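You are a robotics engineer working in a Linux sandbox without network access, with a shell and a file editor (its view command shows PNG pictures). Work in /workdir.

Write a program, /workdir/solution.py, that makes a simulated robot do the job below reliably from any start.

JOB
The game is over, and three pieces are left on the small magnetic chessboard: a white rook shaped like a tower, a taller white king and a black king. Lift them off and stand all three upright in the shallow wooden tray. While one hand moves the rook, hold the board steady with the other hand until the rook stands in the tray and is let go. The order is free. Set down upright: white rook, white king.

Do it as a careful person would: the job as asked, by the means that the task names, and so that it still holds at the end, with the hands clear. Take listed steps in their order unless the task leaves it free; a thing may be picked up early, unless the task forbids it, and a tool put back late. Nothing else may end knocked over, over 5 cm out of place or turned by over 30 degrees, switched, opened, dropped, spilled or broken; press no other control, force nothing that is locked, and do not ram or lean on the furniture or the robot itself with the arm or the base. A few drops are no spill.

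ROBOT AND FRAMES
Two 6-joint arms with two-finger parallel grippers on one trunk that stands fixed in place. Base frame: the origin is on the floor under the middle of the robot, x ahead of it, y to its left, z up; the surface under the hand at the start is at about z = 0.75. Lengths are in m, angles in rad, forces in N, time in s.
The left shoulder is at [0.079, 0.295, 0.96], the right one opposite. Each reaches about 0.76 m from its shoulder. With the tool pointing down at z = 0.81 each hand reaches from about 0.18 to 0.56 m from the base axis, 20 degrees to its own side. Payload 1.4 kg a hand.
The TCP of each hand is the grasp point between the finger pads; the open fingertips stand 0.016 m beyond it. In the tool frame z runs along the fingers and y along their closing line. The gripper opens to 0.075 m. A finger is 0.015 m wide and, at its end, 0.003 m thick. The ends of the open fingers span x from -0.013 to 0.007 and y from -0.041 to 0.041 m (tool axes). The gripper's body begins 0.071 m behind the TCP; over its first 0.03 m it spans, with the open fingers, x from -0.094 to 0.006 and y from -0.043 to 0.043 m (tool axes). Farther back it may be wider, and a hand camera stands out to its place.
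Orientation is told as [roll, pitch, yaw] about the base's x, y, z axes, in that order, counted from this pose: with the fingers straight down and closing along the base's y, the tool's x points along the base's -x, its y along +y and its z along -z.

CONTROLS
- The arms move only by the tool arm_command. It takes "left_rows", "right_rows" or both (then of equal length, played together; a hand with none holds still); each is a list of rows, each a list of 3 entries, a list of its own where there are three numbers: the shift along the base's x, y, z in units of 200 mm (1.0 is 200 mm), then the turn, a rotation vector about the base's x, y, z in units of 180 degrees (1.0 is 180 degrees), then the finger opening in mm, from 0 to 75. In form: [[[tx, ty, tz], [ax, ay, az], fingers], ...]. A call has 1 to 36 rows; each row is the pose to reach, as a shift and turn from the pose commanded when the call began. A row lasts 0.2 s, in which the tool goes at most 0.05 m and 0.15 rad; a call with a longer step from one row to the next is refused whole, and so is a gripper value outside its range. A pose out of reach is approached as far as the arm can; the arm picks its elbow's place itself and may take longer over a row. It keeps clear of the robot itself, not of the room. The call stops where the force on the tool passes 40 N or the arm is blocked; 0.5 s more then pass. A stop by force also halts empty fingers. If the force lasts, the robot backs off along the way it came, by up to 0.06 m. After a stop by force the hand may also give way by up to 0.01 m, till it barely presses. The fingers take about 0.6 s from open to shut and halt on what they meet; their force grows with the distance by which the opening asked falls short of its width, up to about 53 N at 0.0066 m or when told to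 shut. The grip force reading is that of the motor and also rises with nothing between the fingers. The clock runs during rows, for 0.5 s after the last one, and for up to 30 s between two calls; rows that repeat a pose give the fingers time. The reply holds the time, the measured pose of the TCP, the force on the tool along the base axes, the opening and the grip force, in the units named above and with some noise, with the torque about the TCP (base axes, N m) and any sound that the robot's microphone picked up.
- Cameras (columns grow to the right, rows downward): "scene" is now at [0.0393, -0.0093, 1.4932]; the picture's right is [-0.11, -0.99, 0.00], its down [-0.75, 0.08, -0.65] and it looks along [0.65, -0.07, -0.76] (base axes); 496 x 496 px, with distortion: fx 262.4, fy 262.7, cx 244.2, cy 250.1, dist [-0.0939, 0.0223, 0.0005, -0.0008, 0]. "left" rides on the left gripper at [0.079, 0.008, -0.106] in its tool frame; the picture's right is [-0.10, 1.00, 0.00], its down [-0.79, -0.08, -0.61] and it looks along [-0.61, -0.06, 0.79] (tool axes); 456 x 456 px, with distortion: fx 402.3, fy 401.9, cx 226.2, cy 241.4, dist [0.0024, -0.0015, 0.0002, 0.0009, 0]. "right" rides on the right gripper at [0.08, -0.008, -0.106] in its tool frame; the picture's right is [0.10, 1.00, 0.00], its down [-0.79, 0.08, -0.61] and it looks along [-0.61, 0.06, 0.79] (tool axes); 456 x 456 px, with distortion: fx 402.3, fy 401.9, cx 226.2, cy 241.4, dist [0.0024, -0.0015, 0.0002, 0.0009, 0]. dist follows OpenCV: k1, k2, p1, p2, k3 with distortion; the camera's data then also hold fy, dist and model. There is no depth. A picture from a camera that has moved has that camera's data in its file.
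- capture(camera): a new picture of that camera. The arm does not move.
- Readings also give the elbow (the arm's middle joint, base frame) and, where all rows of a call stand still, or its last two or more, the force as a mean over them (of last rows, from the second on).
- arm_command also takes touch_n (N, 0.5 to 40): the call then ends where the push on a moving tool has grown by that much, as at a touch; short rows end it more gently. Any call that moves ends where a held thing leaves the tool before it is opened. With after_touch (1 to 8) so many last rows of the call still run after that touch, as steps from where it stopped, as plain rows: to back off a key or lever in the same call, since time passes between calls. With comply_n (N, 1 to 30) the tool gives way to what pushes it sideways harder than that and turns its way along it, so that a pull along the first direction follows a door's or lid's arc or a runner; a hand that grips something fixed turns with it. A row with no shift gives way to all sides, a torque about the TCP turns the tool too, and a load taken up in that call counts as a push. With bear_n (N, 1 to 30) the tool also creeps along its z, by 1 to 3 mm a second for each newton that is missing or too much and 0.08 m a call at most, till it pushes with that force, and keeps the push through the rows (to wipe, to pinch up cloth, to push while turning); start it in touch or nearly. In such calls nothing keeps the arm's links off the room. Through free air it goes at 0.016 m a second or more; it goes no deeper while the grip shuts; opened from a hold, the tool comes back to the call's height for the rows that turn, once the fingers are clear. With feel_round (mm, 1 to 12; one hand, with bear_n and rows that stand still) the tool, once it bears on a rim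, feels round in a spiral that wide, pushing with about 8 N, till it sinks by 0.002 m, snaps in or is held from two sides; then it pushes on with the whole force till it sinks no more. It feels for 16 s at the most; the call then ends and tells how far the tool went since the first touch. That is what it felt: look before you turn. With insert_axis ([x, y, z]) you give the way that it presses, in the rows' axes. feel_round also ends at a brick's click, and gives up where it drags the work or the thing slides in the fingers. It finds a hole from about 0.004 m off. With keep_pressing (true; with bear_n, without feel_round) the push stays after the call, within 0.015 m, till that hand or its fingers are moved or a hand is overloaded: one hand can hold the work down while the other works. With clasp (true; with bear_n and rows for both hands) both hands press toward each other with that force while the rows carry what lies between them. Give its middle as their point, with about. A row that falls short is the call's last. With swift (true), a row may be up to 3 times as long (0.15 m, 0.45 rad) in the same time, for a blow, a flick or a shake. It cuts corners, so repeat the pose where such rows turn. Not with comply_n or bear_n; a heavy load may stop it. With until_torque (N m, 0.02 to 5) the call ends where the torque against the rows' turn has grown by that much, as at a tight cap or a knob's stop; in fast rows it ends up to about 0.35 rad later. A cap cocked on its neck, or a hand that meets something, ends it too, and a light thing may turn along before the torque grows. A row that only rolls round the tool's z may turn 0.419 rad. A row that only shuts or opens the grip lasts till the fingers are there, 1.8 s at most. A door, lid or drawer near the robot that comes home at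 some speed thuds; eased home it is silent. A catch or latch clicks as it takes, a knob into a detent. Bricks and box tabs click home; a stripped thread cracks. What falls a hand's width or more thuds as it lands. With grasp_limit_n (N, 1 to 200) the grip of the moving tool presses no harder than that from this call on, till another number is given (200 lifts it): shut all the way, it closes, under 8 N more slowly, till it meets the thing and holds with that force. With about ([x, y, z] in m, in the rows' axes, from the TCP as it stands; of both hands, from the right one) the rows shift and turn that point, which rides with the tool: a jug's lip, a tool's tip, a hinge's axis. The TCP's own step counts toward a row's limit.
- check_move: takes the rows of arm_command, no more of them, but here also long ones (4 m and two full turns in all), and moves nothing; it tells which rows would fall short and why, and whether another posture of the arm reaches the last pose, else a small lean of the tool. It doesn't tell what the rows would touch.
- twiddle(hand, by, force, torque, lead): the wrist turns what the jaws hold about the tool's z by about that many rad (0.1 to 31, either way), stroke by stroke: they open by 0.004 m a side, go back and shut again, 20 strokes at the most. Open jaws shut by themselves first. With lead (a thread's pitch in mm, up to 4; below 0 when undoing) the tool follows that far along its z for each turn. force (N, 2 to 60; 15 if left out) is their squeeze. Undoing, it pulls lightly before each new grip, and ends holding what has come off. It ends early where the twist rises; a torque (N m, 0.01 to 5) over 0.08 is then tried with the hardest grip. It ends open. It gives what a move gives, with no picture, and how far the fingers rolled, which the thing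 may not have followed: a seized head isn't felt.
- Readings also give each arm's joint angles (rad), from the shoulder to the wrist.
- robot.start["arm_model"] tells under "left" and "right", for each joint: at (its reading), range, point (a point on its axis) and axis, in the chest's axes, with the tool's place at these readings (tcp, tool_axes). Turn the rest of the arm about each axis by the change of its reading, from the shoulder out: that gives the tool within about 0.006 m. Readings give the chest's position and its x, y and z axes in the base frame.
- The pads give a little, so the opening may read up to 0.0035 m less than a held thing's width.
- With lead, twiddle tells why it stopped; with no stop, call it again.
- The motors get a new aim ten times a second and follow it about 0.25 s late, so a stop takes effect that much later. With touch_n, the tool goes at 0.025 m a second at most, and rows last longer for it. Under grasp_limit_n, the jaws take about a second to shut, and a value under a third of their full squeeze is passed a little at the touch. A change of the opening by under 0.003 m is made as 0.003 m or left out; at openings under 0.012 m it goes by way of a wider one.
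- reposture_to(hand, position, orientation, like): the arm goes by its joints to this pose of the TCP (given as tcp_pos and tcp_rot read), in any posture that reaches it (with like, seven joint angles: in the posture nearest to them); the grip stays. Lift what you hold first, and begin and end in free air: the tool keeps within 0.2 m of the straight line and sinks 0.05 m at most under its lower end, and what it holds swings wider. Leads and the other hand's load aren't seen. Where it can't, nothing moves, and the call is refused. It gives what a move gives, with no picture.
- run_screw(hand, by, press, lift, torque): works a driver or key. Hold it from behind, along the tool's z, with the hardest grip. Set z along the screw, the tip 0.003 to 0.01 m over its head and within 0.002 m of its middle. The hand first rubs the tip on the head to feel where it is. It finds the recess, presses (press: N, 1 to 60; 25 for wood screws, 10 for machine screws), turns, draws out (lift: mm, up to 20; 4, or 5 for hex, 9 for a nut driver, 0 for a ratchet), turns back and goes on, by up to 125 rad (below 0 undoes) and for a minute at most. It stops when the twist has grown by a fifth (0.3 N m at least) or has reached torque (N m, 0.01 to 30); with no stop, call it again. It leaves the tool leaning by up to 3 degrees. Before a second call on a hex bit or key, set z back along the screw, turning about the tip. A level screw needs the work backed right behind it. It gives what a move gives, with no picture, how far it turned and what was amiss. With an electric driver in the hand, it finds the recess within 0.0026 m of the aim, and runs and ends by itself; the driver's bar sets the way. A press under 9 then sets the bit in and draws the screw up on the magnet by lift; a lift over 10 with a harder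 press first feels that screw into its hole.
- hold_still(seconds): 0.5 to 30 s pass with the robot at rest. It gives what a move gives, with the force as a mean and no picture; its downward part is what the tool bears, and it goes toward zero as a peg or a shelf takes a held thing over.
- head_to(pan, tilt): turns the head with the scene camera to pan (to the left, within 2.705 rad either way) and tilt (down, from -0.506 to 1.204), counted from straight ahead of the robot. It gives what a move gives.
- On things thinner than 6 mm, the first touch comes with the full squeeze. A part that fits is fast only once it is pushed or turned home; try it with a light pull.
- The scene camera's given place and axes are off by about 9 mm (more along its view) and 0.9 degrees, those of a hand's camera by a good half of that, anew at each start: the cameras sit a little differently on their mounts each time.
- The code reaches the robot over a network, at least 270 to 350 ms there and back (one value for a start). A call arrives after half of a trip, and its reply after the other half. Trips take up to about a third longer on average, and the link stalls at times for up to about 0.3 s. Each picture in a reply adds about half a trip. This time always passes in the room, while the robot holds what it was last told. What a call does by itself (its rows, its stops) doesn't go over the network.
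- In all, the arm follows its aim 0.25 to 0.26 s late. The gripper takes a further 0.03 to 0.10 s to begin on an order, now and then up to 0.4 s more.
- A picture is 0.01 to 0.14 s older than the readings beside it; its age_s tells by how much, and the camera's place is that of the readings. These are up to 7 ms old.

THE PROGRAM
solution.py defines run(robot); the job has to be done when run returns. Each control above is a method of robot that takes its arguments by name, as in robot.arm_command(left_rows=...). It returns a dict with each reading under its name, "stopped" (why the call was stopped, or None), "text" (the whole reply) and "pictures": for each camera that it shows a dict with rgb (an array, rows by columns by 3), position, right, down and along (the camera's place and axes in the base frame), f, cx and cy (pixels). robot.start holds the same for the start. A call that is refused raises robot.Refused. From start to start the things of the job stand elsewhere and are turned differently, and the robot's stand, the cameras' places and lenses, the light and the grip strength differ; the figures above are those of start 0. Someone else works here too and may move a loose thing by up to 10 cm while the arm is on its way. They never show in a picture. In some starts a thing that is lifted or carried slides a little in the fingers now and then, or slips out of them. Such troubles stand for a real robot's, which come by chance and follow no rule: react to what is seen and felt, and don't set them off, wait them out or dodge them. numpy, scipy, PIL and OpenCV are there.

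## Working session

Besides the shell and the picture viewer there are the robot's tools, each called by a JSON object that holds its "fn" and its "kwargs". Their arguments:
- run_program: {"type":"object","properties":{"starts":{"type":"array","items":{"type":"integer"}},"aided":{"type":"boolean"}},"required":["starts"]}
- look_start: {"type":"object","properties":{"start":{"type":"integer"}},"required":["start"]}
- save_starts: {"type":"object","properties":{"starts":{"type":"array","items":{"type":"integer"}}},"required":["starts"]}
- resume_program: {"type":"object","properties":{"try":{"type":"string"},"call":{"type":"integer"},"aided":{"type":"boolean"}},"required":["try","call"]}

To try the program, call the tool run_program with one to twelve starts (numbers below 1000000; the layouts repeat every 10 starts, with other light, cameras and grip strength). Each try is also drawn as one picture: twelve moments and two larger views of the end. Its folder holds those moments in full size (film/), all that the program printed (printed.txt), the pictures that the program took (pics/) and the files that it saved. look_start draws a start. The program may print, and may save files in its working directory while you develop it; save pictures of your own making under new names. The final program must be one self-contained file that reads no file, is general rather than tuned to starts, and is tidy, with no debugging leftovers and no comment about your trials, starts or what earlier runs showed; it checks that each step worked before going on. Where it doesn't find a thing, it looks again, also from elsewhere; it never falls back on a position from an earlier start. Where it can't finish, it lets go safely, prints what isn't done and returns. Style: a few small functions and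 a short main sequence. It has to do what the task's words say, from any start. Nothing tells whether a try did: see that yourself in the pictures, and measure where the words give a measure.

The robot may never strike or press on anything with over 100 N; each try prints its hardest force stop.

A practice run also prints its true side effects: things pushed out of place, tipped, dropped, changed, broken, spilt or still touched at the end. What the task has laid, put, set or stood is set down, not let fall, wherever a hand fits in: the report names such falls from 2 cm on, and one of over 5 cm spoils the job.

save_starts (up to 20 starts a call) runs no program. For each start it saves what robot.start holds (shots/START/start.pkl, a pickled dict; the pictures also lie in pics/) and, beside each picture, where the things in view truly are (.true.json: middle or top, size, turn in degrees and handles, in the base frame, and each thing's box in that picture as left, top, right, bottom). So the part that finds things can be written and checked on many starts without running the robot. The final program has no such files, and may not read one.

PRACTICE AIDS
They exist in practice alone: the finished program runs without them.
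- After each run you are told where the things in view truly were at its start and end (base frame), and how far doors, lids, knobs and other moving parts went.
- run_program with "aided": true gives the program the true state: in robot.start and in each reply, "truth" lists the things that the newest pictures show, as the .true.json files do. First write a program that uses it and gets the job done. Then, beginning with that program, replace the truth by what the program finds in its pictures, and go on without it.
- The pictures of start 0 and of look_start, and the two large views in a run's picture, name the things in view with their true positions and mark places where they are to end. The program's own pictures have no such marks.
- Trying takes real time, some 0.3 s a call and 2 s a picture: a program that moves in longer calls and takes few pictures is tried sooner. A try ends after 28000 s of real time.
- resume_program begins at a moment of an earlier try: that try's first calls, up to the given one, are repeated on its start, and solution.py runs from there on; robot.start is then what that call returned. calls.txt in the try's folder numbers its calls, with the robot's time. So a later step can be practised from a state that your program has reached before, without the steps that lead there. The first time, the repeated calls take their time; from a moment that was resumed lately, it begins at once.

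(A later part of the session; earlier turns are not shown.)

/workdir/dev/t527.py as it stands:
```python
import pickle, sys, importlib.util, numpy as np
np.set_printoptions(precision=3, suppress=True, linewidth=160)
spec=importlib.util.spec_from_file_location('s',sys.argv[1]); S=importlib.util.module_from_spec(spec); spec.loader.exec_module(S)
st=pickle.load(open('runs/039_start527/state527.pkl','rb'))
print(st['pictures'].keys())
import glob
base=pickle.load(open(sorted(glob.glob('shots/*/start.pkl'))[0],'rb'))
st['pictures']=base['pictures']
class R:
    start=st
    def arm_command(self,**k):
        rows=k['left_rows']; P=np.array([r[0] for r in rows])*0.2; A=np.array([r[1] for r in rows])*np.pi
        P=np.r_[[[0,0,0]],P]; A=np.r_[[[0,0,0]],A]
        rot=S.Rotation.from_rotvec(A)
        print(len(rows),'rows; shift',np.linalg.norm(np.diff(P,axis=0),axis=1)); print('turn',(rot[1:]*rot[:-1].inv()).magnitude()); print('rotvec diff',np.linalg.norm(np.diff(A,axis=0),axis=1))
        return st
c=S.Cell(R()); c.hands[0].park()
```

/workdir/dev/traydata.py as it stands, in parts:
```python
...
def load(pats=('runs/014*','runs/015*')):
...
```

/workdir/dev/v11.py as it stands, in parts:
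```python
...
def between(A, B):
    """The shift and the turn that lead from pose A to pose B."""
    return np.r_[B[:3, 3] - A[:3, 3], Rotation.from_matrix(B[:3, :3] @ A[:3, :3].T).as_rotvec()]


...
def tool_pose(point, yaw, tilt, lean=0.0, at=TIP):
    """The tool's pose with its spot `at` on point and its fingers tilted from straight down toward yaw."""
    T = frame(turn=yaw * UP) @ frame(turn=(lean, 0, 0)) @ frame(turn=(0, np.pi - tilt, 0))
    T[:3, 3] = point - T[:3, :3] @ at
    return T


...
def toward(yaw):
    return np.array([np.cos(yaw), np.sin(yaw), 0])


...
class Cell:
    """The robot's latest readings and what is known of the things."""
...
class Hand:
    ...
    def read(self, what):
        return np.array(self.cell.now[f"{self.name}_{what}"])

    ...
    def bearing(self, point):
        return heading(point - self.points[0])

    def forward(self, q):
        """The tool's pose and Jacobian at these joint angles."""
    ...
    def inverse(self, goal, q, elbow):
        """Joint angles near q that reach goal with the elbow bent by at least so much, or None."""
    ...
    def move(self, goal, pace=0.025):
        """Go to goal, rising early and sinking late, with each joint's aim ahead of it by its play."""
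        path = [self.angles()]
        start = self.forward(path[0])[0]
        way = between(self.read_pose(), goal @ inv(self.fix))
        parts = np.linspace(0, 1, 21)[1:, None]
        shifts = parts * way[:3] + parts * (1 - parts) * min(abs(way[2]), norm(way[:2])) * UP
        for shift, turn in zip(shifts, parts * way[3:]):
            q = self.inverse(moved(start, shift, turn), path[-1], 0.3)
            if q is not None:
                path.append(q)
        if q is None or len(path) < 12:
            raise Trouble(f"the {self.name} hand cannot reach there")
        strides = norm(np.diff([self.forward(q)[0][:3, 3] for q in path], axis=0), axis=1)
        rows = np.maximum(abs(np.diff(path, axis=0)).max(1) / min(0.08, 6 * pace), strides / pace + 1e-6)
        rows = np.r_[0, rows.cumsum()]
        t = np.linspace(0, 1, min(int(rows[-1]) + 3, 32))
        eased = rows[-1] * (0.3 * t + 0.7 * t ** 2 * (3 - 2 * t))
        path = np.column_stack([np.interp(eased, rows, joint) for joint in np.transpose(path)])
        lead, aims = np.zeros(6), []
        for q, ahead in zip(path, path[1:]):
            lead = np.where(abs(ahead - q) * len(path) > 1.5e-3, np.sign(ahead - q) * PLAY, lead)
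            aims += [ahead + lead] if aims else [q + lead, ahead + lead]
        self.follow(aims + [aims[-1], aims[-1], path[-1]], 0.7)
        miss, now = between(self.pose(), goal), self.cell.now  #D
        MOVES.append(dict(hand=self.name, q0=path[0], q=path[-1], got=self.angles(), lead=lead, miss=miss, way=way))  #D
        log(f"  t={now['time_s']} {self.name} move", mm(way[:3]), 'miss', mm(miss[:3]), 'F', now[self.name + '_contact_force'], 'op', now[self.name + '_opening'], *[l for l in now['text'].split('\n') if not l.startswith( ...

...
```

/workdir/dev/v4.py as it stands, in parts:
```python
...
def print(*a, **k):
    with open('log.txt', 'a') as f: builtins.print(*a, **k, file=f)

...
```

```bash
cd /workdir; cp dev/v11.py dev/v12.py; python3 - <<'E'
s=open('dev/v12.py').read()
old='''        strides = norm(np.diff([self.forward(q)[0][:3, 3] for q in path], axis=0), axis=1)
        rows = np.maximum(abs(np.diff(path, axis=0)).max(1) / min(0.08, 6 * pace), strides / pace + 1e-6)
        rows = np.r_[0, rows.cumsum()]
'''
new='''        rows = [0]
        for q, ahead in zip(path, path[1:]):
            shift, turn = np.split(between(self.forward(q)[0], self.forward(ahead)[0]), 2)
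            needs = norm(shift) / pace, norm(turn) / 0.08, abs(ahead - q).max() / min(0.08, 6 * pace), 1e-6
            rows.append(rows[-1] + max(needs))
'''
assert old in s
s=s.replace(old,new)
open('dev/v12.py','w').write(s)
E
python3 dev/strip.py dev/v12.py solution.py; python3 dev/t527.py solution.py
cat > dev/tsteps.py <<'E'
import pickle, sys, importlib.util, numpy as np, glob, copy
np.set_printoptions(precision=3, suppress=True, linewidth=160)
spec=importlib.util.spec_from_file_location('s',sys.argv[1]); S=importlib.util.module_from_spec(spec); spec.loader.exec_module(S)
st=pickle.load(open(sorted(glob.glob('shots/*/start.pkl'))[0],'rb'))
out=[]
class R:
    start=st
    def arm_command(self,**k):
        rows=k.get('left_rows') or k['right_rows']; P=np.array([r[0] for r in rows])*0.2; A=np.array([r[1] for r in rows])*np.pi
        P=np.r_[[[0,0,0]],P]; A=np.r_[[[0,0,0]],A]
        rot=S.Rotation.from_rotvec(A)
        out.append((len(rows),np.linalg.norm(np.diff(P,axis=0),axis=1).max(),(rot[1:]*rot[:-1].inv()).magnitude().max(),np.linalg.norm(np.diff(A,axis=0),axis=1).max()))
        return c.now
c=S.Cell(R()); rng=np.random.default_rng(0)
def setq(h,q):
    now=dict(c.now); a=np.array(now[f'{h.name}_joint angles']); a[h.joints]=q; now[f'{h.name}_joint angles']=list(a)
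    T=h.forward(q)[0]; now[f'{h.name}_tcp_pos']=list(T[:3,3])
    now[f'{h.name}_tcp_rot']=list((S.Rotation.from_matrix(T[:3,:3])*S.Rotation.from_euler('y',-np.pi)).as_euler('xyz')); now['text']=''; now['stopped']=None; c.now=now
def rnd(h):
    while True:
        k=rng.random()
        if k<0.3: T=S.tool_pose(np.array([0.3,0.3*h.side,0.955]),0,0)
        else:
            p=np.array([rng.uniform(0.3,0.7),rng.uniform(-0.26,0.2),0.8]); yaw=h.bearing(p)+rng.choice(S.TURNS)
            if k<0.5: T=S.tool_pose(p+np.array([0,0,0.06])-0.12*S.toward(yaw),yaw,rng.uniform(0.1,0.8))
            else: T=S.tool_pose(p,yaw,rng.uniform(0.5,1.0))
        q=h.inverse(T,np.array([-h.side*h.bearing(T[:3,3]),1.0,1.2,0.6,1.57,0]),0.55)
        if q is not None: return T,q
fails=0
for i in range(int(sys.argv[2])):
    h=c.hands[i%2]; _,q=rnd(h); T,_=rnd(h); setq(h,q); h.lead=rng.choice([-1,1],6)*S.PLAY*0.3
    try: h.move(T,rng.choice([0.012,0.025,0.03]))
    except S.Trouble: fails+=1
o=np.array(out); print(len(o),'fails',fails,'max',o.max(0),'over',(o[:,1]>0.05).sum(),(o[:,2]>0.15).sum(),(o[:,3]>0.15).sum())
E
(python3 dev/tsteps.py dev/final_038.py 1500 &  python3 dev/tsteps.py solution.py 1500 | sed 's/^/new /'; wait)
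```

```text
leftover log(
992 lines
dict_keys(['left'])
25 rows; shift [0.005 0.009 0.013 0.016 0.019 0.021 0.022 0.023 0.025 0.025 0.025 0.024 0.023 0.022 0.021 0.02  0.018 0.016 0.014 0.012 0.009 0.006 0.    0.    0.002]
turn [0.011 0.03  0.044 0.056 0.067 0.077 0.085 0.091 0.091 0.1   0.102 0.103 0.102 0.1   0.096 0.091 0.098 0.076 0.067 0.056 0.044 0.03  0.    0.    0.019]
rotvec diff [0.011 0.03  0.044 0.056 0.067 0.077 0.085 0.091 0.091 0.1   0.102 0.103 0.102 0.1   0.096 0.091 0.099 0.076 0.067 0.056 0.044 0.03  0.    0.    0.02 ]
1500 fails 0 max [35.     0.04   0.186  0.186] over 0 18 18
new 1500 fails 0 max [35.     0.039  0.119  0.119] over 0 0 0
```

{"fn": "run_program", "kwargs": {"starts": [530,531,532,533,534,535,536,537,538,539], "aided": false}}

```text
start 530: the program ran to its end; ended at 234 s after 94 calls; force stops 0; side effects: none; picture: runs/040_start530/film.png
truly, at the start (base frame, m): white rook middle [0.546, 0.046, 0.77], turned -98.0 degrees; folding chessboard middle [0.566, 0.1, 0.755], turned -90.0 degrees; piece tray top [0.436, -0.004, 0.754], turned 105.0 degrees; black king middle [0.592, 0.046, 0.773], turned -90.0 degrees; white king middle [0.592, 0.077, 0.773], turned -90.0 degrees; wooden piece tray middle [0.436, -0.004, 0.757], turned 105.0 degrees; clock start and pause key middle [0.465, -0.302, 0.767], slid to -0.0 (shut 0.0, open 0.002); clock lever middle [0.508, -0.32, 0.8], turned to 3.5 degrees (shut -4.0, open 4.0); clock plus one minute key middle [0.465, -0.326, 0.767], slid to -0.0 (shut 0.0, open 0.002); chess clock middle [0.495, -0.32, 0.773], turned -90.0 degrees; white serial lead middle [0.587, -0.178, 0.755]; beige serial lead middle [0.658, -0.134, 0.754]; grey serial plug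 middle [0.656, -0.098, 0.766], turned -47.0 degrees; yellow gender changer middle [0.687, -0.07, 0.766], turned -47.0 degrees; serial link tester middle [0.662, -0.299, 0.763], turned -90.0 degrees; relay board middle [0.723, -0.108, 0.758], turned -110.0 degrees
truly, at the end (base frame, m): white rook middle [0.429, 0.024, 0.763], turned -98.0 degrees; folding chessboard middle [0.568, 0.101, 0.755], turned -91.0 degrees; piece tray top [0.436, -0.004, 0.754], turned 105.0 degrees; black king middle [0.439, -0.004, 0.766], turned -103.0 degrees; white king middle [0.446, -0.032, 0.766], turned -108.0 degrees; clock start and pause key middle [0.465, -0.302, 0.767], slid to -0.0 (shut 0.0, open 0.002); clock lever middle [0.508, -0.32, 0.8], turned to 3.5 degrees (shut -4.0, open 4.0); clock reset key middle [0.465, -0.35, 0.767], slid to -0.0 (shut 0.0, open 0.002); chess clock middle [0.495, -0.32, 0.773], turned -90.0 degrees; white jack plug middle [0.565, -0.264, 0.754], turned 9.0 degrees; white serial lead middle [0.587, -0.178, 0.755]; carton lid middle [0.649, 0.424, 0.833], turned to -0.0 degrees (shut 0.0, open 150.0); wooden piece tray middle [0.436, -0.004, 0.757], turned 105.0 degrees; tester ping key middle [0.647, -0.284, 0.777], slid to -0.0 (shut 0.0, open 0.002); tester clear key middle [0.647, -0.326, 0.777], slid to -0.0 (shut 0.0, open 0.002); kitchen scale middle [0.555, -0.52, 0.759], turned -90.0 degrees
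truly, parts that move: clock start and pause key slides from 0 (shut) to 2 (open) mm: -0 at the start, -0 to -0 on the way, -0 at the end; clock lever turns from -4 (shut) to 4 (open) degrees: 3.5 at the start, 3.5 to 3.5 on the way, 3.5 at the end; clock plus one minute key slides from 0 (shut) to 2 (open) mm: -0 at the start, -0 to -0 on the way, -0 at the end; carton lid turns from 0 (shut) to 150 (open) degrees: -0 at the start, -0 to -0 on the way, -0 at the end; far chessboard half turns from 180 (shut) to 0 (open) degrees: -0 at the start, -0 to -0 on the way, -0 at the end; clock reset key slides from 0 (shut) to 2 (open) mm: -0 at the start, -0 to -0 on the way, -0 at the end; tester ping key slides from 0 (shut) to 2 (open) mm: -0 at the start, -0 to -0 on the way, -0 at the end; tester clear key slides from 0 (shut) to 2 (open) mm: -0 at the start, -0 to -0 on the way, -0 at the end
All three pieces stand in the tray.

start 531: the program ran to its end; ended at 248 s after 101 calls; force stops 0; side effects: none; picture: runs/040_start531/film.png
truly, at the start (base frame, m): white rook middle [0.646, 0.096, 0.77], turned -98.0 degrees; folding chessboard middle [0.666, 0.15, 0.755], turned -90.0 degrees; piece tray top [0.478, -0.063, 0.754], turned -158.0 degrees; black king middle [0.692, 0.096, 0.773], turned -90.0 degrees; white king middle [0.692, 0.127, 0.773], turned -90.0 degrees; wooden piece tray middle [0.478, -0.063, 0.757], turned -158.0 degrees; clock reset key middle [0.565, -0.3, 0.767], slid to -0.0 (shut 0.0, open 0.002); chess clock middle [0.595, -0.27, 0.773], turned -90.0 degrees; white serial lead middle [0.687, -0.128, 0.755]
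truly, at the end (base frame, m): white rook middle [0.501, -0.054, 0.763], turned -103.0 degrees; folding chessboard middle [0.67, 0.149, 0.755], turned -90.0 degrees; piece tray top [0.478, -0.063, 0.754], turned -158.0 degrees; black king middle [0.475, -0.065, 0.766], turned -78.0 degrees; white king middle [0.455, -0.073, 0.766], turned -83.0 degrees; clock reset key middle [0.565, -0.3, 0.767], slid to -0.0 (shut 0.0, open 0.002); clock plus one minute key middle [0.565, -0.276, 0.767], slid to -0.0 (shut 0.0, open 0.002); clock start and pause key middle [0.565, -0.252, 0.767], slid to -0.0 (shut 0.0, open 0.002); clock lever middle [0.608, -0.27, 0.8], turned to 3.5 degrees (shut -4.0, open 4.0); chess clock middle [0.595, -0.27, 0.773], turned -90.0 degrees; wooden piece tray middle [0.478, -0.063, 0.757], turned -158.0 degrees; kitchen scale tare button middle [0.569, -0.525, 0.769], slid to -0.0 (shut 0.0, open 0.002); white jack plug middle [0.665, -0.214, 0.754], turned 9.0 degrees; kitchen scale middle [0.655, -0.47, 0.759], turned -90.0 degrees
truly, parts that move: clock reset key slides from 0 (shut) to 2 (open) mm: -0 at the start, -0 to -0 on the way, -0 at the end; clock lever turns from -4 (shut) to 4 (open) degrees: 3.5 at the start, 3.5 to 3.5 on the way, 3.5 at the end; far chessboard half turns from 180 (shut) to 0 (open) degrees: -0 at the start, -0 to -0 on the way, -0 at the end; carton lid turns from 0 (shut) to 150 (open) degrees: -0 at the start, -0 to -0 on the way, -0 at the end; clock plus one minute key slides from 0 (shut) to 2 (open) mm: -0 at the start, -0 to -0 on the way, -0 at the end; clock start and pause key slides from 0 (shut) to 2 (open) mm: -0 at the start, -0 to -0 on the way, -0 at the end; tester ping key slides from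 0 (shut) to 2 (open) mm: -0 at the start, -0 to -0 on the way, -0 at the end; kitchen scale tare button slides from 0 (shut) to 2 (open) mm: -0 at the start, -0 to -0 on the way, -0 at the end
All three pieces stand in the tray.

start 532: the program ran to its end; ended at 230 s after 93 calls; force stops 0; side effects: none; picture: runs/040_start532/film.png
truly, at the start (base frame, m): white rook middle [0.596, -0.004, 0.77], turned -98.0 degrees; folding chessboard middle [0.616, 0.05, 0.755], turned -90.0 degrees; piece tray top [0.49, 0.021, 0.754], turned -36.0 degrees; black king middle [0.642, -0.004, 0.773], turned -90.0 degrees; white king middle [0.642, 0.027, 0.773], turned -90.0 degrees; wooden piece tray middle [0.49, 0.021, 0.757], turned -36.0 degrees; far chessboard half middle [0.685, 0.05, 0.758], turned to -0.0 degrees (shut 180.0, open 0.0)
truly, at the end (base frame, m): white rook middle [0.512, 0.005, 0.763], turned -92.0 degrees; folding chessboard middle [0.618, 0.05, 0.755], turned -91.0 degrees; piece tray top [0.49, 0.021, 0.754], turned -36.0 degrees; black king middle [0.491, 0.024, 0.766], turned -82.0 degrees; white king middle [0.467, 0.037, 0.766], turned -96.0 degrees; clock plus one minute key middle [0.515, -0.376, 0.767], slid to -0.0 (shut 0.0, open 0.002); clock reset key middle [0.515, -0.4, 0.767], slid to -0.0 (shut 0.0, open 0.002); clock lever middle [0.558, -0.37, 0.8], turned to 3.5 degrees (shut -4.0, open 4.0); chess clock middle [0.545, -0.37, 0.773], turned -90.0 degrees; wooden piece tray middle [0.49, 0.021, 0.757], turned -36.0 degrees; white serial lead middle [0.637, -0.228, 0.755]; carton lid middle [0.698, 0.374, 0.833], turned to -0.0 degrees (shut 0.0, open 150.0); mug middle [0.56, 0.61, 0.797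], turned 110.0 degrees; white carton middle [0.698, 0.381, 0.791], turned -90.0 degrees
truly, parts that move: far chessboard half turns from 180 (shut) to 0 (open) degrees: -0 at the start, -0 to -0 on the way, -0 at the end; carton lid turns from 0 (shut) to 150 (open) degrees: -0 at the start, -0 to -0 on the way, -0 at the end; clock start and pause key slides from 0 (shut) to 2 (open) mm: -0 at the start, -0 to -0 on the way, -0 at the end; clock lever turns from -4 (shut) to 4 (open) degrees: 3.5 at the start, 3.5 to 3.5 on the way, 3.5 at the end; clock plus one minute key slides from 0 (shut) to 2 (open) mm: -0 at the start, -0 to -0 on the way, -0 at the end; clock reset key slides from 0 (shut) to 2 (open) mm: -0 at the start, -0 to -0 on the way, -0 at the end; tester ping key slides from 0 (shut) to 2 (open) mm: -0 at the start, -0 to -0 on the way, -0 at the end; tester clear key slides from 0 (shut) to 2 (open) mm: -0 at the start, -0 to -0 on the way, -0 at the end
All three pieces stand in the tray.

start 533: the program ran to its end; ended at 311 s after 118 calls; force stops 1, the hardest at 40 N; side effects: none; picture: runs/040_start533/film.png
truly, at the start (base frame, m): white rook middle [0.646, -0.004, 0.77], turned -98.0 degrees; folding chessboard middle [0.666, 0.05, 0.755], turned -90.0 degrees; piece tray top [0.513, 0.01, 0.754], turned -131.0 degrees; black king middle [0.692, -0.004, 0.773], turned -90.0 degrees; white king middle [0.692, 0.027, 0.773], turned -90.0 degrees; wooden piece tray middle [0.513, 0.01, 0.757], turned -131.0 degrees; far chessboard half middle [0.735, 0.05, 0.758], turned to -0.0 degrees (shut 180.0, open 0.0)
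truly, at the end (base frame, m): white rook middle [0.536, 0.035, 0.763], turned -90.0 degrees; folding chessboard middle [0.678, 0.048, 0.755], turned -89.0 degrees; piece tray top [0.513, 0.01, 0.754], turned -131.0 degrees; black king middle [0.52, 0.014, 0.766], turned -79.0 degrees; white king middle [0.493, -0.01, 0.766], turned -102.0 degrees; clock start and pause key middle [0.565, -0.352, 0.767], slid to -0.0 (shut 0.0, open 0.002); clock plus one minute key middle [0.565, -0.376, 0.767], slid to -0.0 (shut 0.0, open 0.002); clock reset key middle [0.565, -0.4, 0.767], slid to -0.0 (shut 0.0, open 0.002); clock lever middle [0.608, -0.37, 0.8], turned to 3.5 degrees (shut -4.0, open 4.0); chess clock middle [0.595, -0.37, 0.773], turned -90.0 degrees; wooden piece tray middle [0.513, 0.01, 0.757], turned -131.0 degrees; white serial lead middle [0.687, -0.228, 0.755]
truly, parts that move: far chessboard half turns from 180 (shut) to 0 (open) degrees: -0 at the start, -0 to -0 on the way, -0 at the end; clock lever turns from -4 (shut) to 4 (open) degrees: 3.5 at the start, 3.5 to 3.5 on the way, 3.5 at the end; carton lid turns from 0 (shut) to 150 (open) degrees: -0 at the start, -0 to -0 on the way, -0 at the end; clock start and pause key slides from 0 (shut) to 2 (open) mm: -0 at the start, -0 to -0 on the way, -0 at the end; clock plus one minute key slides from 0 (shut) to 2 (open) mm: -0 at the start, -0 to -0 on the way, -0 at the end; clock reset key slides from 0 (shut) to 2 (open) mm: -0 at the start, -0 to -0 on the way, -0 at the end
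white king: stopped in row 1 (left hand): the force on the tool passed its limit at 40 N (the readings are from after the stop); the commanded pose is now the measured one
All three pieces stand in the tray.

start 534: the program ran to its end; ended at 238 s after 93 calls; force stops 0; side effects: none; picture: runs/040_start534/film.png
truly, at the start (base frame, m): white rook middle [0.496, -0.004, 0.77], turned -98.0 degrees; folding chessboard middle [0.516, 0.05, 0.755], turned -90.0 degrees; piece tray top [0.423, -0.241, 0.754], turned -13.0 degrees; black king middle [0.542, -0.004, 0.773], turned -90.0 degrees; white king middle [0.542, 0.027, 0.773], turned -90.0 degrees; wooden piece tray middle [0.423, -0.241, 0.757], turned -13.0 degrees; clock start and pause key middle [0.415, -0.352, 0.767], slid to -0.0 (shut 0.0, open 0.002); far chessboard half middle [0.585, 0.05, 0.758], turned to -0.0 degrees (shut 180.0, open 0.0); clock lever middle [0.458, -0.37, 0.8], turned to 3.5 degrees (shut -4.0, open 4.0); white serial lead middle [0.537, -0.228, 0.755]; chess clock middle [0.445, -0.37, 0.773], turned -90.0 degrees; white jack plug middle [0.515, -0.314, 0.754], turned 9.0 degrees; grey serial plug middle [0.606, -0.148, 0.766], turned -47.0 degrees; beige serial lead middle [0.608, -0.184, 0.754]; thin wire offcut middle [0.64, -0.036, 0.75]; yellow gender changer middle [0.637, -0.12, 0.766], turned -47.0 degrees
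truly, at the end (base frame, m): white rook middle [0.448, -0.249, 0.763], turned -124.0 degrees; folding chessboard middle [0.518, 0.049, 0.755], turned -91.0 degrees; piece tray top [0.423, -0.241, 0.754], turned -13.0 degrees; black king middle [0.424, -0.24, 0.766], turned -110.0 degrees; white king middle [0.395, -0.236, 0.766], turned -109.0 degrees; clock start and pause key middle [0.415, -0.352, 0.767], slid to -0.0 (shut 0.0, open 0.002); clock lever middle [0.458, -0.37, 0.8], turned to 3.5 degrees (shut -4.0, open 4.0); clock plus one minute key middle [0.415, -0.376, 0.767], slid to -0.0 (shut 0.0, open 0.002); clock reset key middle [0.415, -0.4, 0.767], slid to -0.0 (shut 0.0, open 0.002); wooden piece tray middle [0.423, -0.241, 0.757], turned -13.0 degrees; chess clock middle [0.445, -0.37, 0.773], turned -90.0 degrees; white jack plug middle [0.515, -0.314, 0.754], turned 9.0 degrees; white serial lead middle [0.537, -0.228, 0.755]; carton lid middle [0.599, 0.374, 0.833], turned to -0.0 degrees (shut 0.0, open 150.0); tester clear key middle [0.597, -0.376, 0.777], slid to -0.0 (shut 0.0, open 0.002); white carton middle [0.599, 0.38, 0.791], turned -90.0 degrees
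truly, parts that move: clock start and pause key slides from 0 (shut) to 2 (open) mm: -0 at the start, -0 to -0 on the way, -0 at the end; far chessboard half turns from 180 (shut) to 0 (open) degrees: -0 at the start, -0 to -0 on the way, 0 at the end; clock lever turns from -4 (shut) to 4 (open) degrees: 3.5 at the start, 3.5 to 3.5 on the way, 3.5 at the end; carton lid turns from 0 (shut) to 150 (open) degrees: -0 at the start, -0 to -0 on the way, -0 at the end; clock plus one minute key slides from 0 (shut) to 2 (open) mm: -0 at the start, -0 to -0 on the way, -0 at the end; clock reset key slides from 0 (shut) to 2 (open) mm: -0 at the start, -0 to -0 on the way, -0 at the end; tester ping key slides from 0 (shut) to 2 (open) mm: -0 at the start, -0 to -0 on the way, -0 at the end; tester clear key slides from 0 (shut) to 2 (open) mm: -0 at the start, -0 to -0 on the way, -0 at the end
All three pieces stand in the tray.

start 535: the program ran to its end; ended at 239 s after 93 calls; force stops 0; side effects: none; picture: runs/040_start535/film.png
truly, at the start (base frame, m): white rook middle [0.496, -0.004, 0.77], turned -98.0 degrees; folding chessboard middle [0.516, 0.05, 0.755], turned -90.0 degrees; piece tray top [0.337, -0.188, 0.754], turned -70.0 degrees; black king middle [0.542, -0.004, 0.773], turned -90.0 degrees; white king middle [0.542, 0.027, 0.773], turned -90.0 degrees; wooden piece tray middle [0.337, -0.188, 0.757], turned -70.0 degrees; clock start and pause key middle [0.415, -0.352, 0.767], slid to -0.0 (shut 0.0, open 0.002); clock lever middle [0.458, -0.37, 0.8], turned to 3.5 degrees (shut -4.0, open 4.0); clock plus one minute key middle [0.415, -0.376, 0.767], slid to -0.0 (shut 0.0, open 0.002); chess clock middle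 [0.445, -0.37, 0.773], turned -90.0 degrees; clock reset key middle [0.415, -0.4, 0.767], slid to -0.0 (shut 0.0, open 0.002); white serial lead middle [0.537, -0.228, 0.755]; white jack plug middle [0.515, -0.314, 0.754], turned 9.0 degrees; far chessboard half middle [0.585, 0.05, 0.758], turned to -0.0 degrees (shut 180.0, open 0.0); tester ping key middle [0.597, -0.334, 0.777], slid to -0.0 (shut 0.0, open 0.002); beige serial lead middle [0.608, -0.184, 0.754]
truly, at the end (base frame, m): white rook middle [0.329, -0.16, 0.763], turned -101.0 degrees; folding chessboard middle [0.518, 0.05, 0.755], turned -91.0 degrees; piece tray top [0.337, -0.188, 0.754], turned -70.0 degrees; black king middle [0.337, -0.187, 0.766], turned -98.0 degrees; white king middle [0.348, -0.214, 0.766], turned -99.0 degrees; clock start and pause key middle [0.415, -0.352, 0.767], slid to -0.0 (shut 0.0, open 0.002); clock lever middle [0.458, -0.37, 0.8], turned to 3.5 degrees (shut -4.0, open 4.0); clock plus one minute key middle [0.415, -0.376, 0.767], slid to -0.0 (shut 0.0, open 0.002); wooden piece tray middle [0.337, -0.188, 0.757], turned -70.0 degrees; clock reset key middle [0.415, -0.4, 0.767], slid to -0.0 (shut 0.0, open 0.002); chess clock middle [0.445, -0.37, 0.773], turned -90.0 degrees; white jack plug middle [0.515, -0.314, 0.754], turned 9.0 degrees; white serial lead middle [0.537, -0.228, 0.755]; carton lid middle [0.599, 0.374, 0.833], turned to -0.0 degrees (shut 0.0, open 150.0); tester ping key middle [0.597, -0.334, 0.777], slid to -0.0 (shut 0.0, open 0.002); white carton middle [0.599, 0.38, 0.791], turned -90.0 degrees
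truly, parts that move: clock start and pause key slides from 0 (shut) to 2 (open) mm: -0 at the start, -0 to -0 on the way, -0 at the end; clock lever turns from -4 (shut) to 4 (open) degrees: 3.5 at the start, 3.5 to 3.5 on the way, 3.5 at the end; clock plus one minute key slides from 0 (shut) to 2 (open) mm: -0 at the start, -0 to -0 on the way, -0 at the end; clock reset key slides from 0 (shut) to 2 (open) mm: -0 at the start, -0 to -0 on the way, -0 at the end; far chessboard half turns from 180 (shut) to 0 (open) degrees: -0 at the start, -0 to -0 on the way, -0 at the end; tester ping key slides from 0 (shut) to 2 (open) mm: -0 at the start, -0 to -0 on the way, -0 at the end; carton lid turns from 0 (shut) to 150 (open) degrees: -0 at the start, -0 to -0 on the way, -0 at the end; tester clear key slides from 0 (shut) to 2 (open) mm: -0 at the start, -0 to -0 on the way, -0 at the end
All three pieces stand in the tray.

start 536: the program ran to its end; ended at 244 s after 93 calls; force stops 0; side effects: none; picture: runs/040_start536/film.png
truly, at the start (base frame, m): white rook middle [0.546, 0.046, 0.77], turned -98.0 degrees; folding chessboard middle [0.566, 0.1, 0.755], turned -90.0 degrees; piece tray top [0.349, -0.046, 0.754], turned -162.0 degrees; black king middle [0.592, 0.046, 0.773], turned -90.0 degrees; white king middle [0.592, 0.077, 0.773], turned -90.0 degrees; wooden piece tray middle [0.349, -0.046, 0.757], turned -162.0 degrees; clock start and pause key middle [0.465, -0.302, 0.767], slid to -0.0 (shut 0.0, open 0.002); clock lever middle [0.508, -0.32, 0.8], turned to 3.5 degrees (shut -4.0, open 4.0); clock plus one minute key middle [0.465, -0.326, 0.767], slid to -0.0 (shut 0.0, open 0.002); chess clock middle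 [0.495, -0.32, 0.773], turned -90.0 degrees; clock reset key middle [0.465, -0.35, 0.767], slid to -0.0 (shut 0.0, open 0.002); white serial lead middle [0.587, -0.178, 0.755]; beige serial lead middle [0.658, -0.134, 0.754]; grey serial plug middle [0.656, -0.098, 0.766], turned -47.0 degrees; far chessboard half middle [0.635, 0.1, 0.758], turned to -0.0 degrees (shut 180.0, open 0.0); yellow gender changer middle [0.687, -0.07, 0.766], turned -47.0 degrees
truly, at the end (base frame, m): white rook middle [0.379, -0.037, 0.763], turned -92.0 degrees; folding chessboard middle [0.569, 0.099, 0.755], turned -90.0 degrees; piece tray top [0.349, -0.046, 0.754], turned -161.0 degrees; black king middle [0.35, -0.046, 0.766], turned -114.0 degrees; white king middle [0.324, -0.056, 0.766], turned -120.0 degrees; clock start and pause key middle [0.465, -0.302, 0.767], slid to -0.0 (shut 0.0, open 0.002); clock plus one minute key middle [0.465, -0.326, 0.767], slid to -0.0 (shut 0.0, open 0.002); clock reset key middle [0.465, -0.35, 0.767], slid to -0.0 (shut 0.0, open 0.002); clock lever middle [0.508, -0.32, 0.8], turned to 3.5 degrees (shut -4.0, open 4.0); chess clock middle [0.495, -0.32, 0.773], turned -90.0 degrees; wooden piece tray middle [0.349, -0.046, 0.757], turned -161.0 degrees; white jack plug middle [0.565, -0.264, 0.754], turned 9.0 degrees; white serial lead middle [0.587, -0.178, 0.755]; carton lid middle [0.649, 0.424, 0.833], turned to -0.0 degrees (shut 0.0, open 150.0); tester ping key middle [0.647, -0.284, 0.777], slid to -0.0 (shut 0.0, open 0.002); tester clear key middle [0.647, -0.326, 0.777], slid to -0.0 (shut 0.0, open 0.002)
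truly, parts that move: clock start and pause key slides from 0 (shut) to 2 (open) mm: -0 at the start, -0 to -0 on the way, -0 at the end; clock lever turns from -4 (shut) to 4 (open) degrees: 3.5 at the start, 3.5 to 3.5 on the way, 3.5 at the end; clock plus one minute key slides from 0 (shut) to 2 (open) mm: -0 at the start, -0 to -0 on the way, -0 at the end; clock reset key slides from 0 (shut) to 2 (open) mm: -0 at the start, -0 to -0 on the way, -0 at the end; far chessboard half turns from 180 (shut) to 0 (open) degrees: -0 at the start, -0 to -0 on the way, 0 at the end; carton lid turns from 0 (shut) to 150 (open) degrees: -0 at the start, -0 to -0 on the way, -0 at the end; tester ping key slides from 0 (shut) to 2 (open) mm: -0 at the start, -0 to -0 on the way, -0 at the end; tester clear key slides from 0 (shut) to 2 (open) mm: -0 at the start, -0 to -0 on the way, -0 at the end
All three pieces stand in the tray.

start 537: the program ran to its end; ended at 242 s after 98 calls; force stops 0; side effects: none; picture: runs/040_start537/film.png
truly, at the start (base frame, m): folding chessboard middle [0.516, 0.15, 0.755], turned -90.0 degrees; piece tray top [0.326, -0.02, 0.754], turned -95.0 degrees; black king middle [0.542, 0.096, 0.773], turned -90.0 degrees; white king middle [0.542, 0.127, 0.773], turned -90.0 degrees; wooden piece tray middle [0.326, -0.02, 0.757], turned -95.0 degrees; clock start and pause key middle [0.415, -0.252, 0.767], slid to -0.0 (shut 0.0, open 0.002); clock lever middle [0.458, -0.27, 0.8], turned to 3.5 degrees (shut -4.0, open 4.0); white serial lead middle [0.537, -0.128, 0.755]; chess clock middle [0.445, -0.27, 0.773], turned -90.0 degrees; far chessboard half middle [0.585, 0.15, 0.758], turned to -0.0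 degrees (shut 180.0, open 0.0); beige serial lead middle [0.608, -0.084, 0.754]; grey serial plug middle [0.606, -0.048, 0.766], turned -47.0 degrees; carton lid middle [0.599, 0.474, 0.833], turned to -0.0 degrees (shut 0.0, open 150.0); yellow gender changer middle [0.637, -0.02, 0.766], turned -47.0 degrees; thin wire offcut middle [0.64, 0.064, 0.75]; white carton middle [0.599, 0.48, 0.791], turned -90.0 degrees
truly, at the end (base frame, m): white rook middle [0.327, 0.007, 0.763], turned -91.0 degrees; folding chessboard middle [0.52, 0.15, 0.755], turned -90.0 degrees; piece tray top [0.326, -0.02, 0.754], turned -95.0 degrees; black king middle [0.329, -0.023, 0.766], turned -116.0 degrees; white king middle [0.323, -0.05, 0.766], turned -156.0 degrees; clock lever middle [0.458, -0.27, 0.8], turned to 3.5 degrees (shut -4.0, open 4.0); clock reset key middle [0.415, -0.3, 0.767], slid to -0.0 (shut 0.0, open 0.002); clock plus one minute key middle [0.415, -0.276, 0.767], slid to -0.0 (shut 0.0, open 0.002); clock start and pause key middle [0.415, -0.252, 0.767], slid to -0.0 (shut 0.0, open 0.002); chess clock middle [0.445, -0.27, 0.773], turned -90.0 degrees; white jack plug middle [0.515, -0.214, 0.754], turned 9.0 degrees; kitchen scale tare button middle [0.419, -0.525, 0.769], slid to -0.0 (shut 0.0, open 0.002); kitchen scale middle [0.505, -0.47, 0.759], turned -90.0 degrees; tester clear key middle [0.597, -0.276, 0.777], slid to -0.0 (shut 0.0, open 0.002); wooden piece tray middle [0.326, -0.02, 0.757], turned -95.0 degrees; tester ping key middle [0.597, -0.234, 0.777], slid to -0.0 (shut 0.0, open 0.002)
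truly, parts that move: clock start and pause key slides from 0 (shut) to 2 (open) mm: -0 at the start, -0 to -0 on the way, -0 at the end; clock lever turns from -4 (shut) to 4 (open) degrees: 3.5 at the start, 3.5 to 3.5 on the way, 3.5 at the end; far chessboard half turns from 180 (shut) to 0 (open) degrees: -0 at the start, -0 to -0 on the way, -0 at the end; carton lid turns from 0 (shut) to 150 (open) degrees: -0 at the start, -0 to -0 on the way, -0 at the end; clock reset key slides from 0 (shut) to 2 (open) mm: -0 at the start, -0 to -0 on the way, -0 at the end; clock plus one minute key slides from 0 (shut) to 2 (open) mm: -0 at the start, -0 to -0 on the way, -0 at the end; tester clear key slides from 0 (shut) to 2 (open) mm: -0 at the start, -0 to -0 on the way, -0 at the end; tester ping key slides from 0 (shut) to 2 (open) mm: -0 at the start, -0 to -0 on the way, -0 at the end
All three pieces stand in the tray.

start 538: the program ran to its end; ended at 240 s after 95 calls; force stops 0; side effects: none; picture: runs/040_start538/film.png
truly, at the start (base frame, m): folding chessboard middle [0.516, 0.1, 0.755], turned -90.0 degrees; piece tray top [0.343, -0.052, 0.754], turned -71.0 degrees; white king middle [0.542, 0.077, 0.773], turned -90.0 degrees; wooden piece tray middle [0.343, -0.052, 0.757], turned -71.0 degrees; far chessboard half middle [0.585, 0.1, 0.758], turned to -0.0 degrees (shut 180.0, open 0.0); clock start and pause key middle [0.415, -0.302, 0.767], slid to -0.0 (shut 0.0, open 0.002); clock lever middle [0.458, -0.32, 0.8], turned to 3.5 degrees (shut -4.0, open 4.0); clock plus one minute key middle [0.415, -0.326, 0.767], slid to -0.0 (shut 0.0, open 0.002); chess clock middle [0.445, -0.32, 0.773], turned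 -90.0 degrees; clock reset key middle [0.415, -0.35, 0.767], slid to -0.0 (shut 0.0, open 0.002); white serial lead middle [0.537, -0.178, 0.755]; thin wire offcut middle [0.64, 0.014, 0.75]; carton lid middle [0.599, 0.424, 0.833], turned to -0.0 degrees (shut 0.0, open 150.0); round power plug middle [0.679, -0.004, 0.814], turned -90.0 degrees; white carton middle [0.599, 0.43, 0.791], turned -90.0 degrees; beige serial lead middle [0.608, -0.134, 0.754]
truly, at the end (base frame, m): white rook middle [0.338, -0.02, 0.763], turned -95.0 degrees; folding chessboard middle [0.518, 0.099, 0.755], turned -90.0 degrees; piece tray top [0.343, -0.052, 0.754], turned -71.0 degrees; black king middle [0.344, -0.051, 0.766], turned -81.0 degrees; white king middle [0.356, -0.084, 0.766], turned -120.0 degrees; clock lever middle [0.458, -0.32, 0.8], turned to 3.5 degrees (shut -4.0, open 4.0); clock start and pause key middle [0.415, -0.302, 0.767], slid to -0.0 (shut 0.0, open 0.002); clock plus one minute key middle [0.415, -0.326, 0.767], slid to -0.0 (shut 0.0, open 0.002); clock reset key middle [0.415, -0.35, 0.767], slid to -0.0 (shut 0.0, open 0.002); chess clock middle [0.445, -0.32, 0.773], turned -90.0 degrees; white jack plug middle [0.515, -0.264, 0.754], turned 9.0 degrees; wooden piece tray middle [0.343, -0.052, 0.757], turned -71.0 degrees; white serial lead middle [0.537, -0.178, 0.755]; carton lid middle [0.599, 0.424, 0.833], turned to -0.0 degrees (shut 0.0, open 150.0); tester ping key middle [0.597, -0.284, 0.777], slid to -0.0 (shut 0.0, open 0.002); tester clear key middle [0.597, -0.326, 0.777], slid to -0.0 (shut 0.0, open 0.002)
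truly, parts that move: far chessboard half turns from 180 (shut) to 0 (open) degrees: -0 at the start, -0 to -0 on the way, -0 at the end; clock start and pause key slides from 0 (shut) to 2 (open) mm: -0 at the start, -0 to -0 on the way, -0 at the end; clock lever turns from -4 (shut) to 4 (open) degrees: 3.5 at the start, 3.5 to 3.5 on the way, 3.5 at the end; clock plus one minute key slides from 0 (shut) to 2 (open) mm: -0 at the start, -0 to -0 on the way, -0 at the end; clock reset key slides from 0 (shut) to 2 (open) mm: -0 at the start, -0 to -0 on the way, -0 at the end; carton lid turns from 0 (shut) to 150 (open) degrees: -0 at the start, -0 to -0 on the way, -0 at the end; kitchen scale tare button slides from 0 (shut) to 2 (open) mm: -0 at the start, -0 to -0 on the way, -0 at the end; tester ping key slides from 0 (shut) to 2 (open) mm: -0 at the start, -0 to -0 on the way, -0 at the end
All three pieces stand in the tray.

start 539: the program ran to its end; ended at 240 s after 93 calls; force stops 0; side effects: none; picture: runs/040_start539/film.png
truly, at the start (base frame, m): white rook middle [0.596, -0.004, 0.77], turned -98.0 degrees; folding chessboard middle [0.616, 0.05, 0.755], turned -90.0 degrees; piece tray top [0.442, -0.038, 0.754], turned 128.0 degrees; black king middle [0.642, -0.004, 0.773], turned -90.0 degrees; white king middle [0.642, 0.027, 0.773], turned -90.0 degrees; wooden piece tray middle [0.442, -0.038, 0.757], turned 128.0 degrees; clock start and pause key middle [0.515, -0.352, 0.767], slid to -0.0 (shut 0.0, open 0.002)
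truly, at the end (base frame, m): white rook middle [0.459, -0.062, 0.763], turned -96.0 degrees; folding chessboard middle [0.621, 0.048, 0.755], turned -90.0 degrees; piece tray top [0.442, -0.038, 0.754], turned 128.0 degrees; black king middle [0.443, -0.039, 0.766], turned -83.0 degrees; white king middle [0.424, -0.014, 0.766], turned -106.0 degrees; clock start and pause key middle [0.515, -0.352, 0.767], slid to -0.0 (shut 0.0, open 0.002); clock plus one minute key middle [0.515, -0.376, 0.767], slid to -0.0 (shut 0.0, open 0.002); clock reset key middle [0.515, -0.4, 0.767], slid to -0.0 (shut 0.0, open 0.002); clock lever middle [0.558, -0.37, 0.8], turned to 3.5 degrees (shut -4.0, open 4.0); chess clock middle [0.545, -0.37, 0.773], turned -90.0 degrees; wooden piece tray middle [0.442, -0.038, 0.757], turned 128.0 degrees; white jack plug middle [0.615, -0.314, 0.754], turned 9.0 degrees; white serial lead middle [0.637, -0.228, 0.755]; carton lid middle [0.699, 0.374, 0.833], turned to -0.0 degrees (shut 0.0, open 150.0); mug middle [0.56, 0.61, 0.797], turned 110.0 degrees; tester ping key middle [0.697, -0.334, 0.777], slid to -0.0 (shut 0.0, open 0.002)
truly, parts that move: clock start and pause key slides from 0 (shut) to 2 (open) mm: -0 at the start, -0 to -0 on the way, -0 at the end; carton lid turns from 0 (shut) to 150 (open) degrees: -0 at the start, -0 to -0 on the way, -0 at the end; clock lever turns from -4 (shut) to 4 (open) degrees: 3.5 at the start, 3.5 to 3.5 on the way, 3.5 at the end; kitchen scale tare button slides from 0 (shut) to 2 (open) mm: -0 at the start, -0 to -0 on the way, -0 at the end; far chessboard half turns from 180 (shut) to 0 (open) degrees: -0 at the start, -0 to -0 on the way, -0 at the end; clock plus one minute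 key slides from 0 (shut) to 2 (open) mm: -0 at the start, -0 to -0 on the way, -0 at the end; tester ping key slides from 0 (shut) to 2 (open) mm: -0 at the start, -0 to -0 on the way, -0 at the end; tester clear key slides from 0 (shut) to 2 (open) mm: -0 at the start, -0 to -0 on the way, -0 at the end
All three pieces stand in the tray.
```

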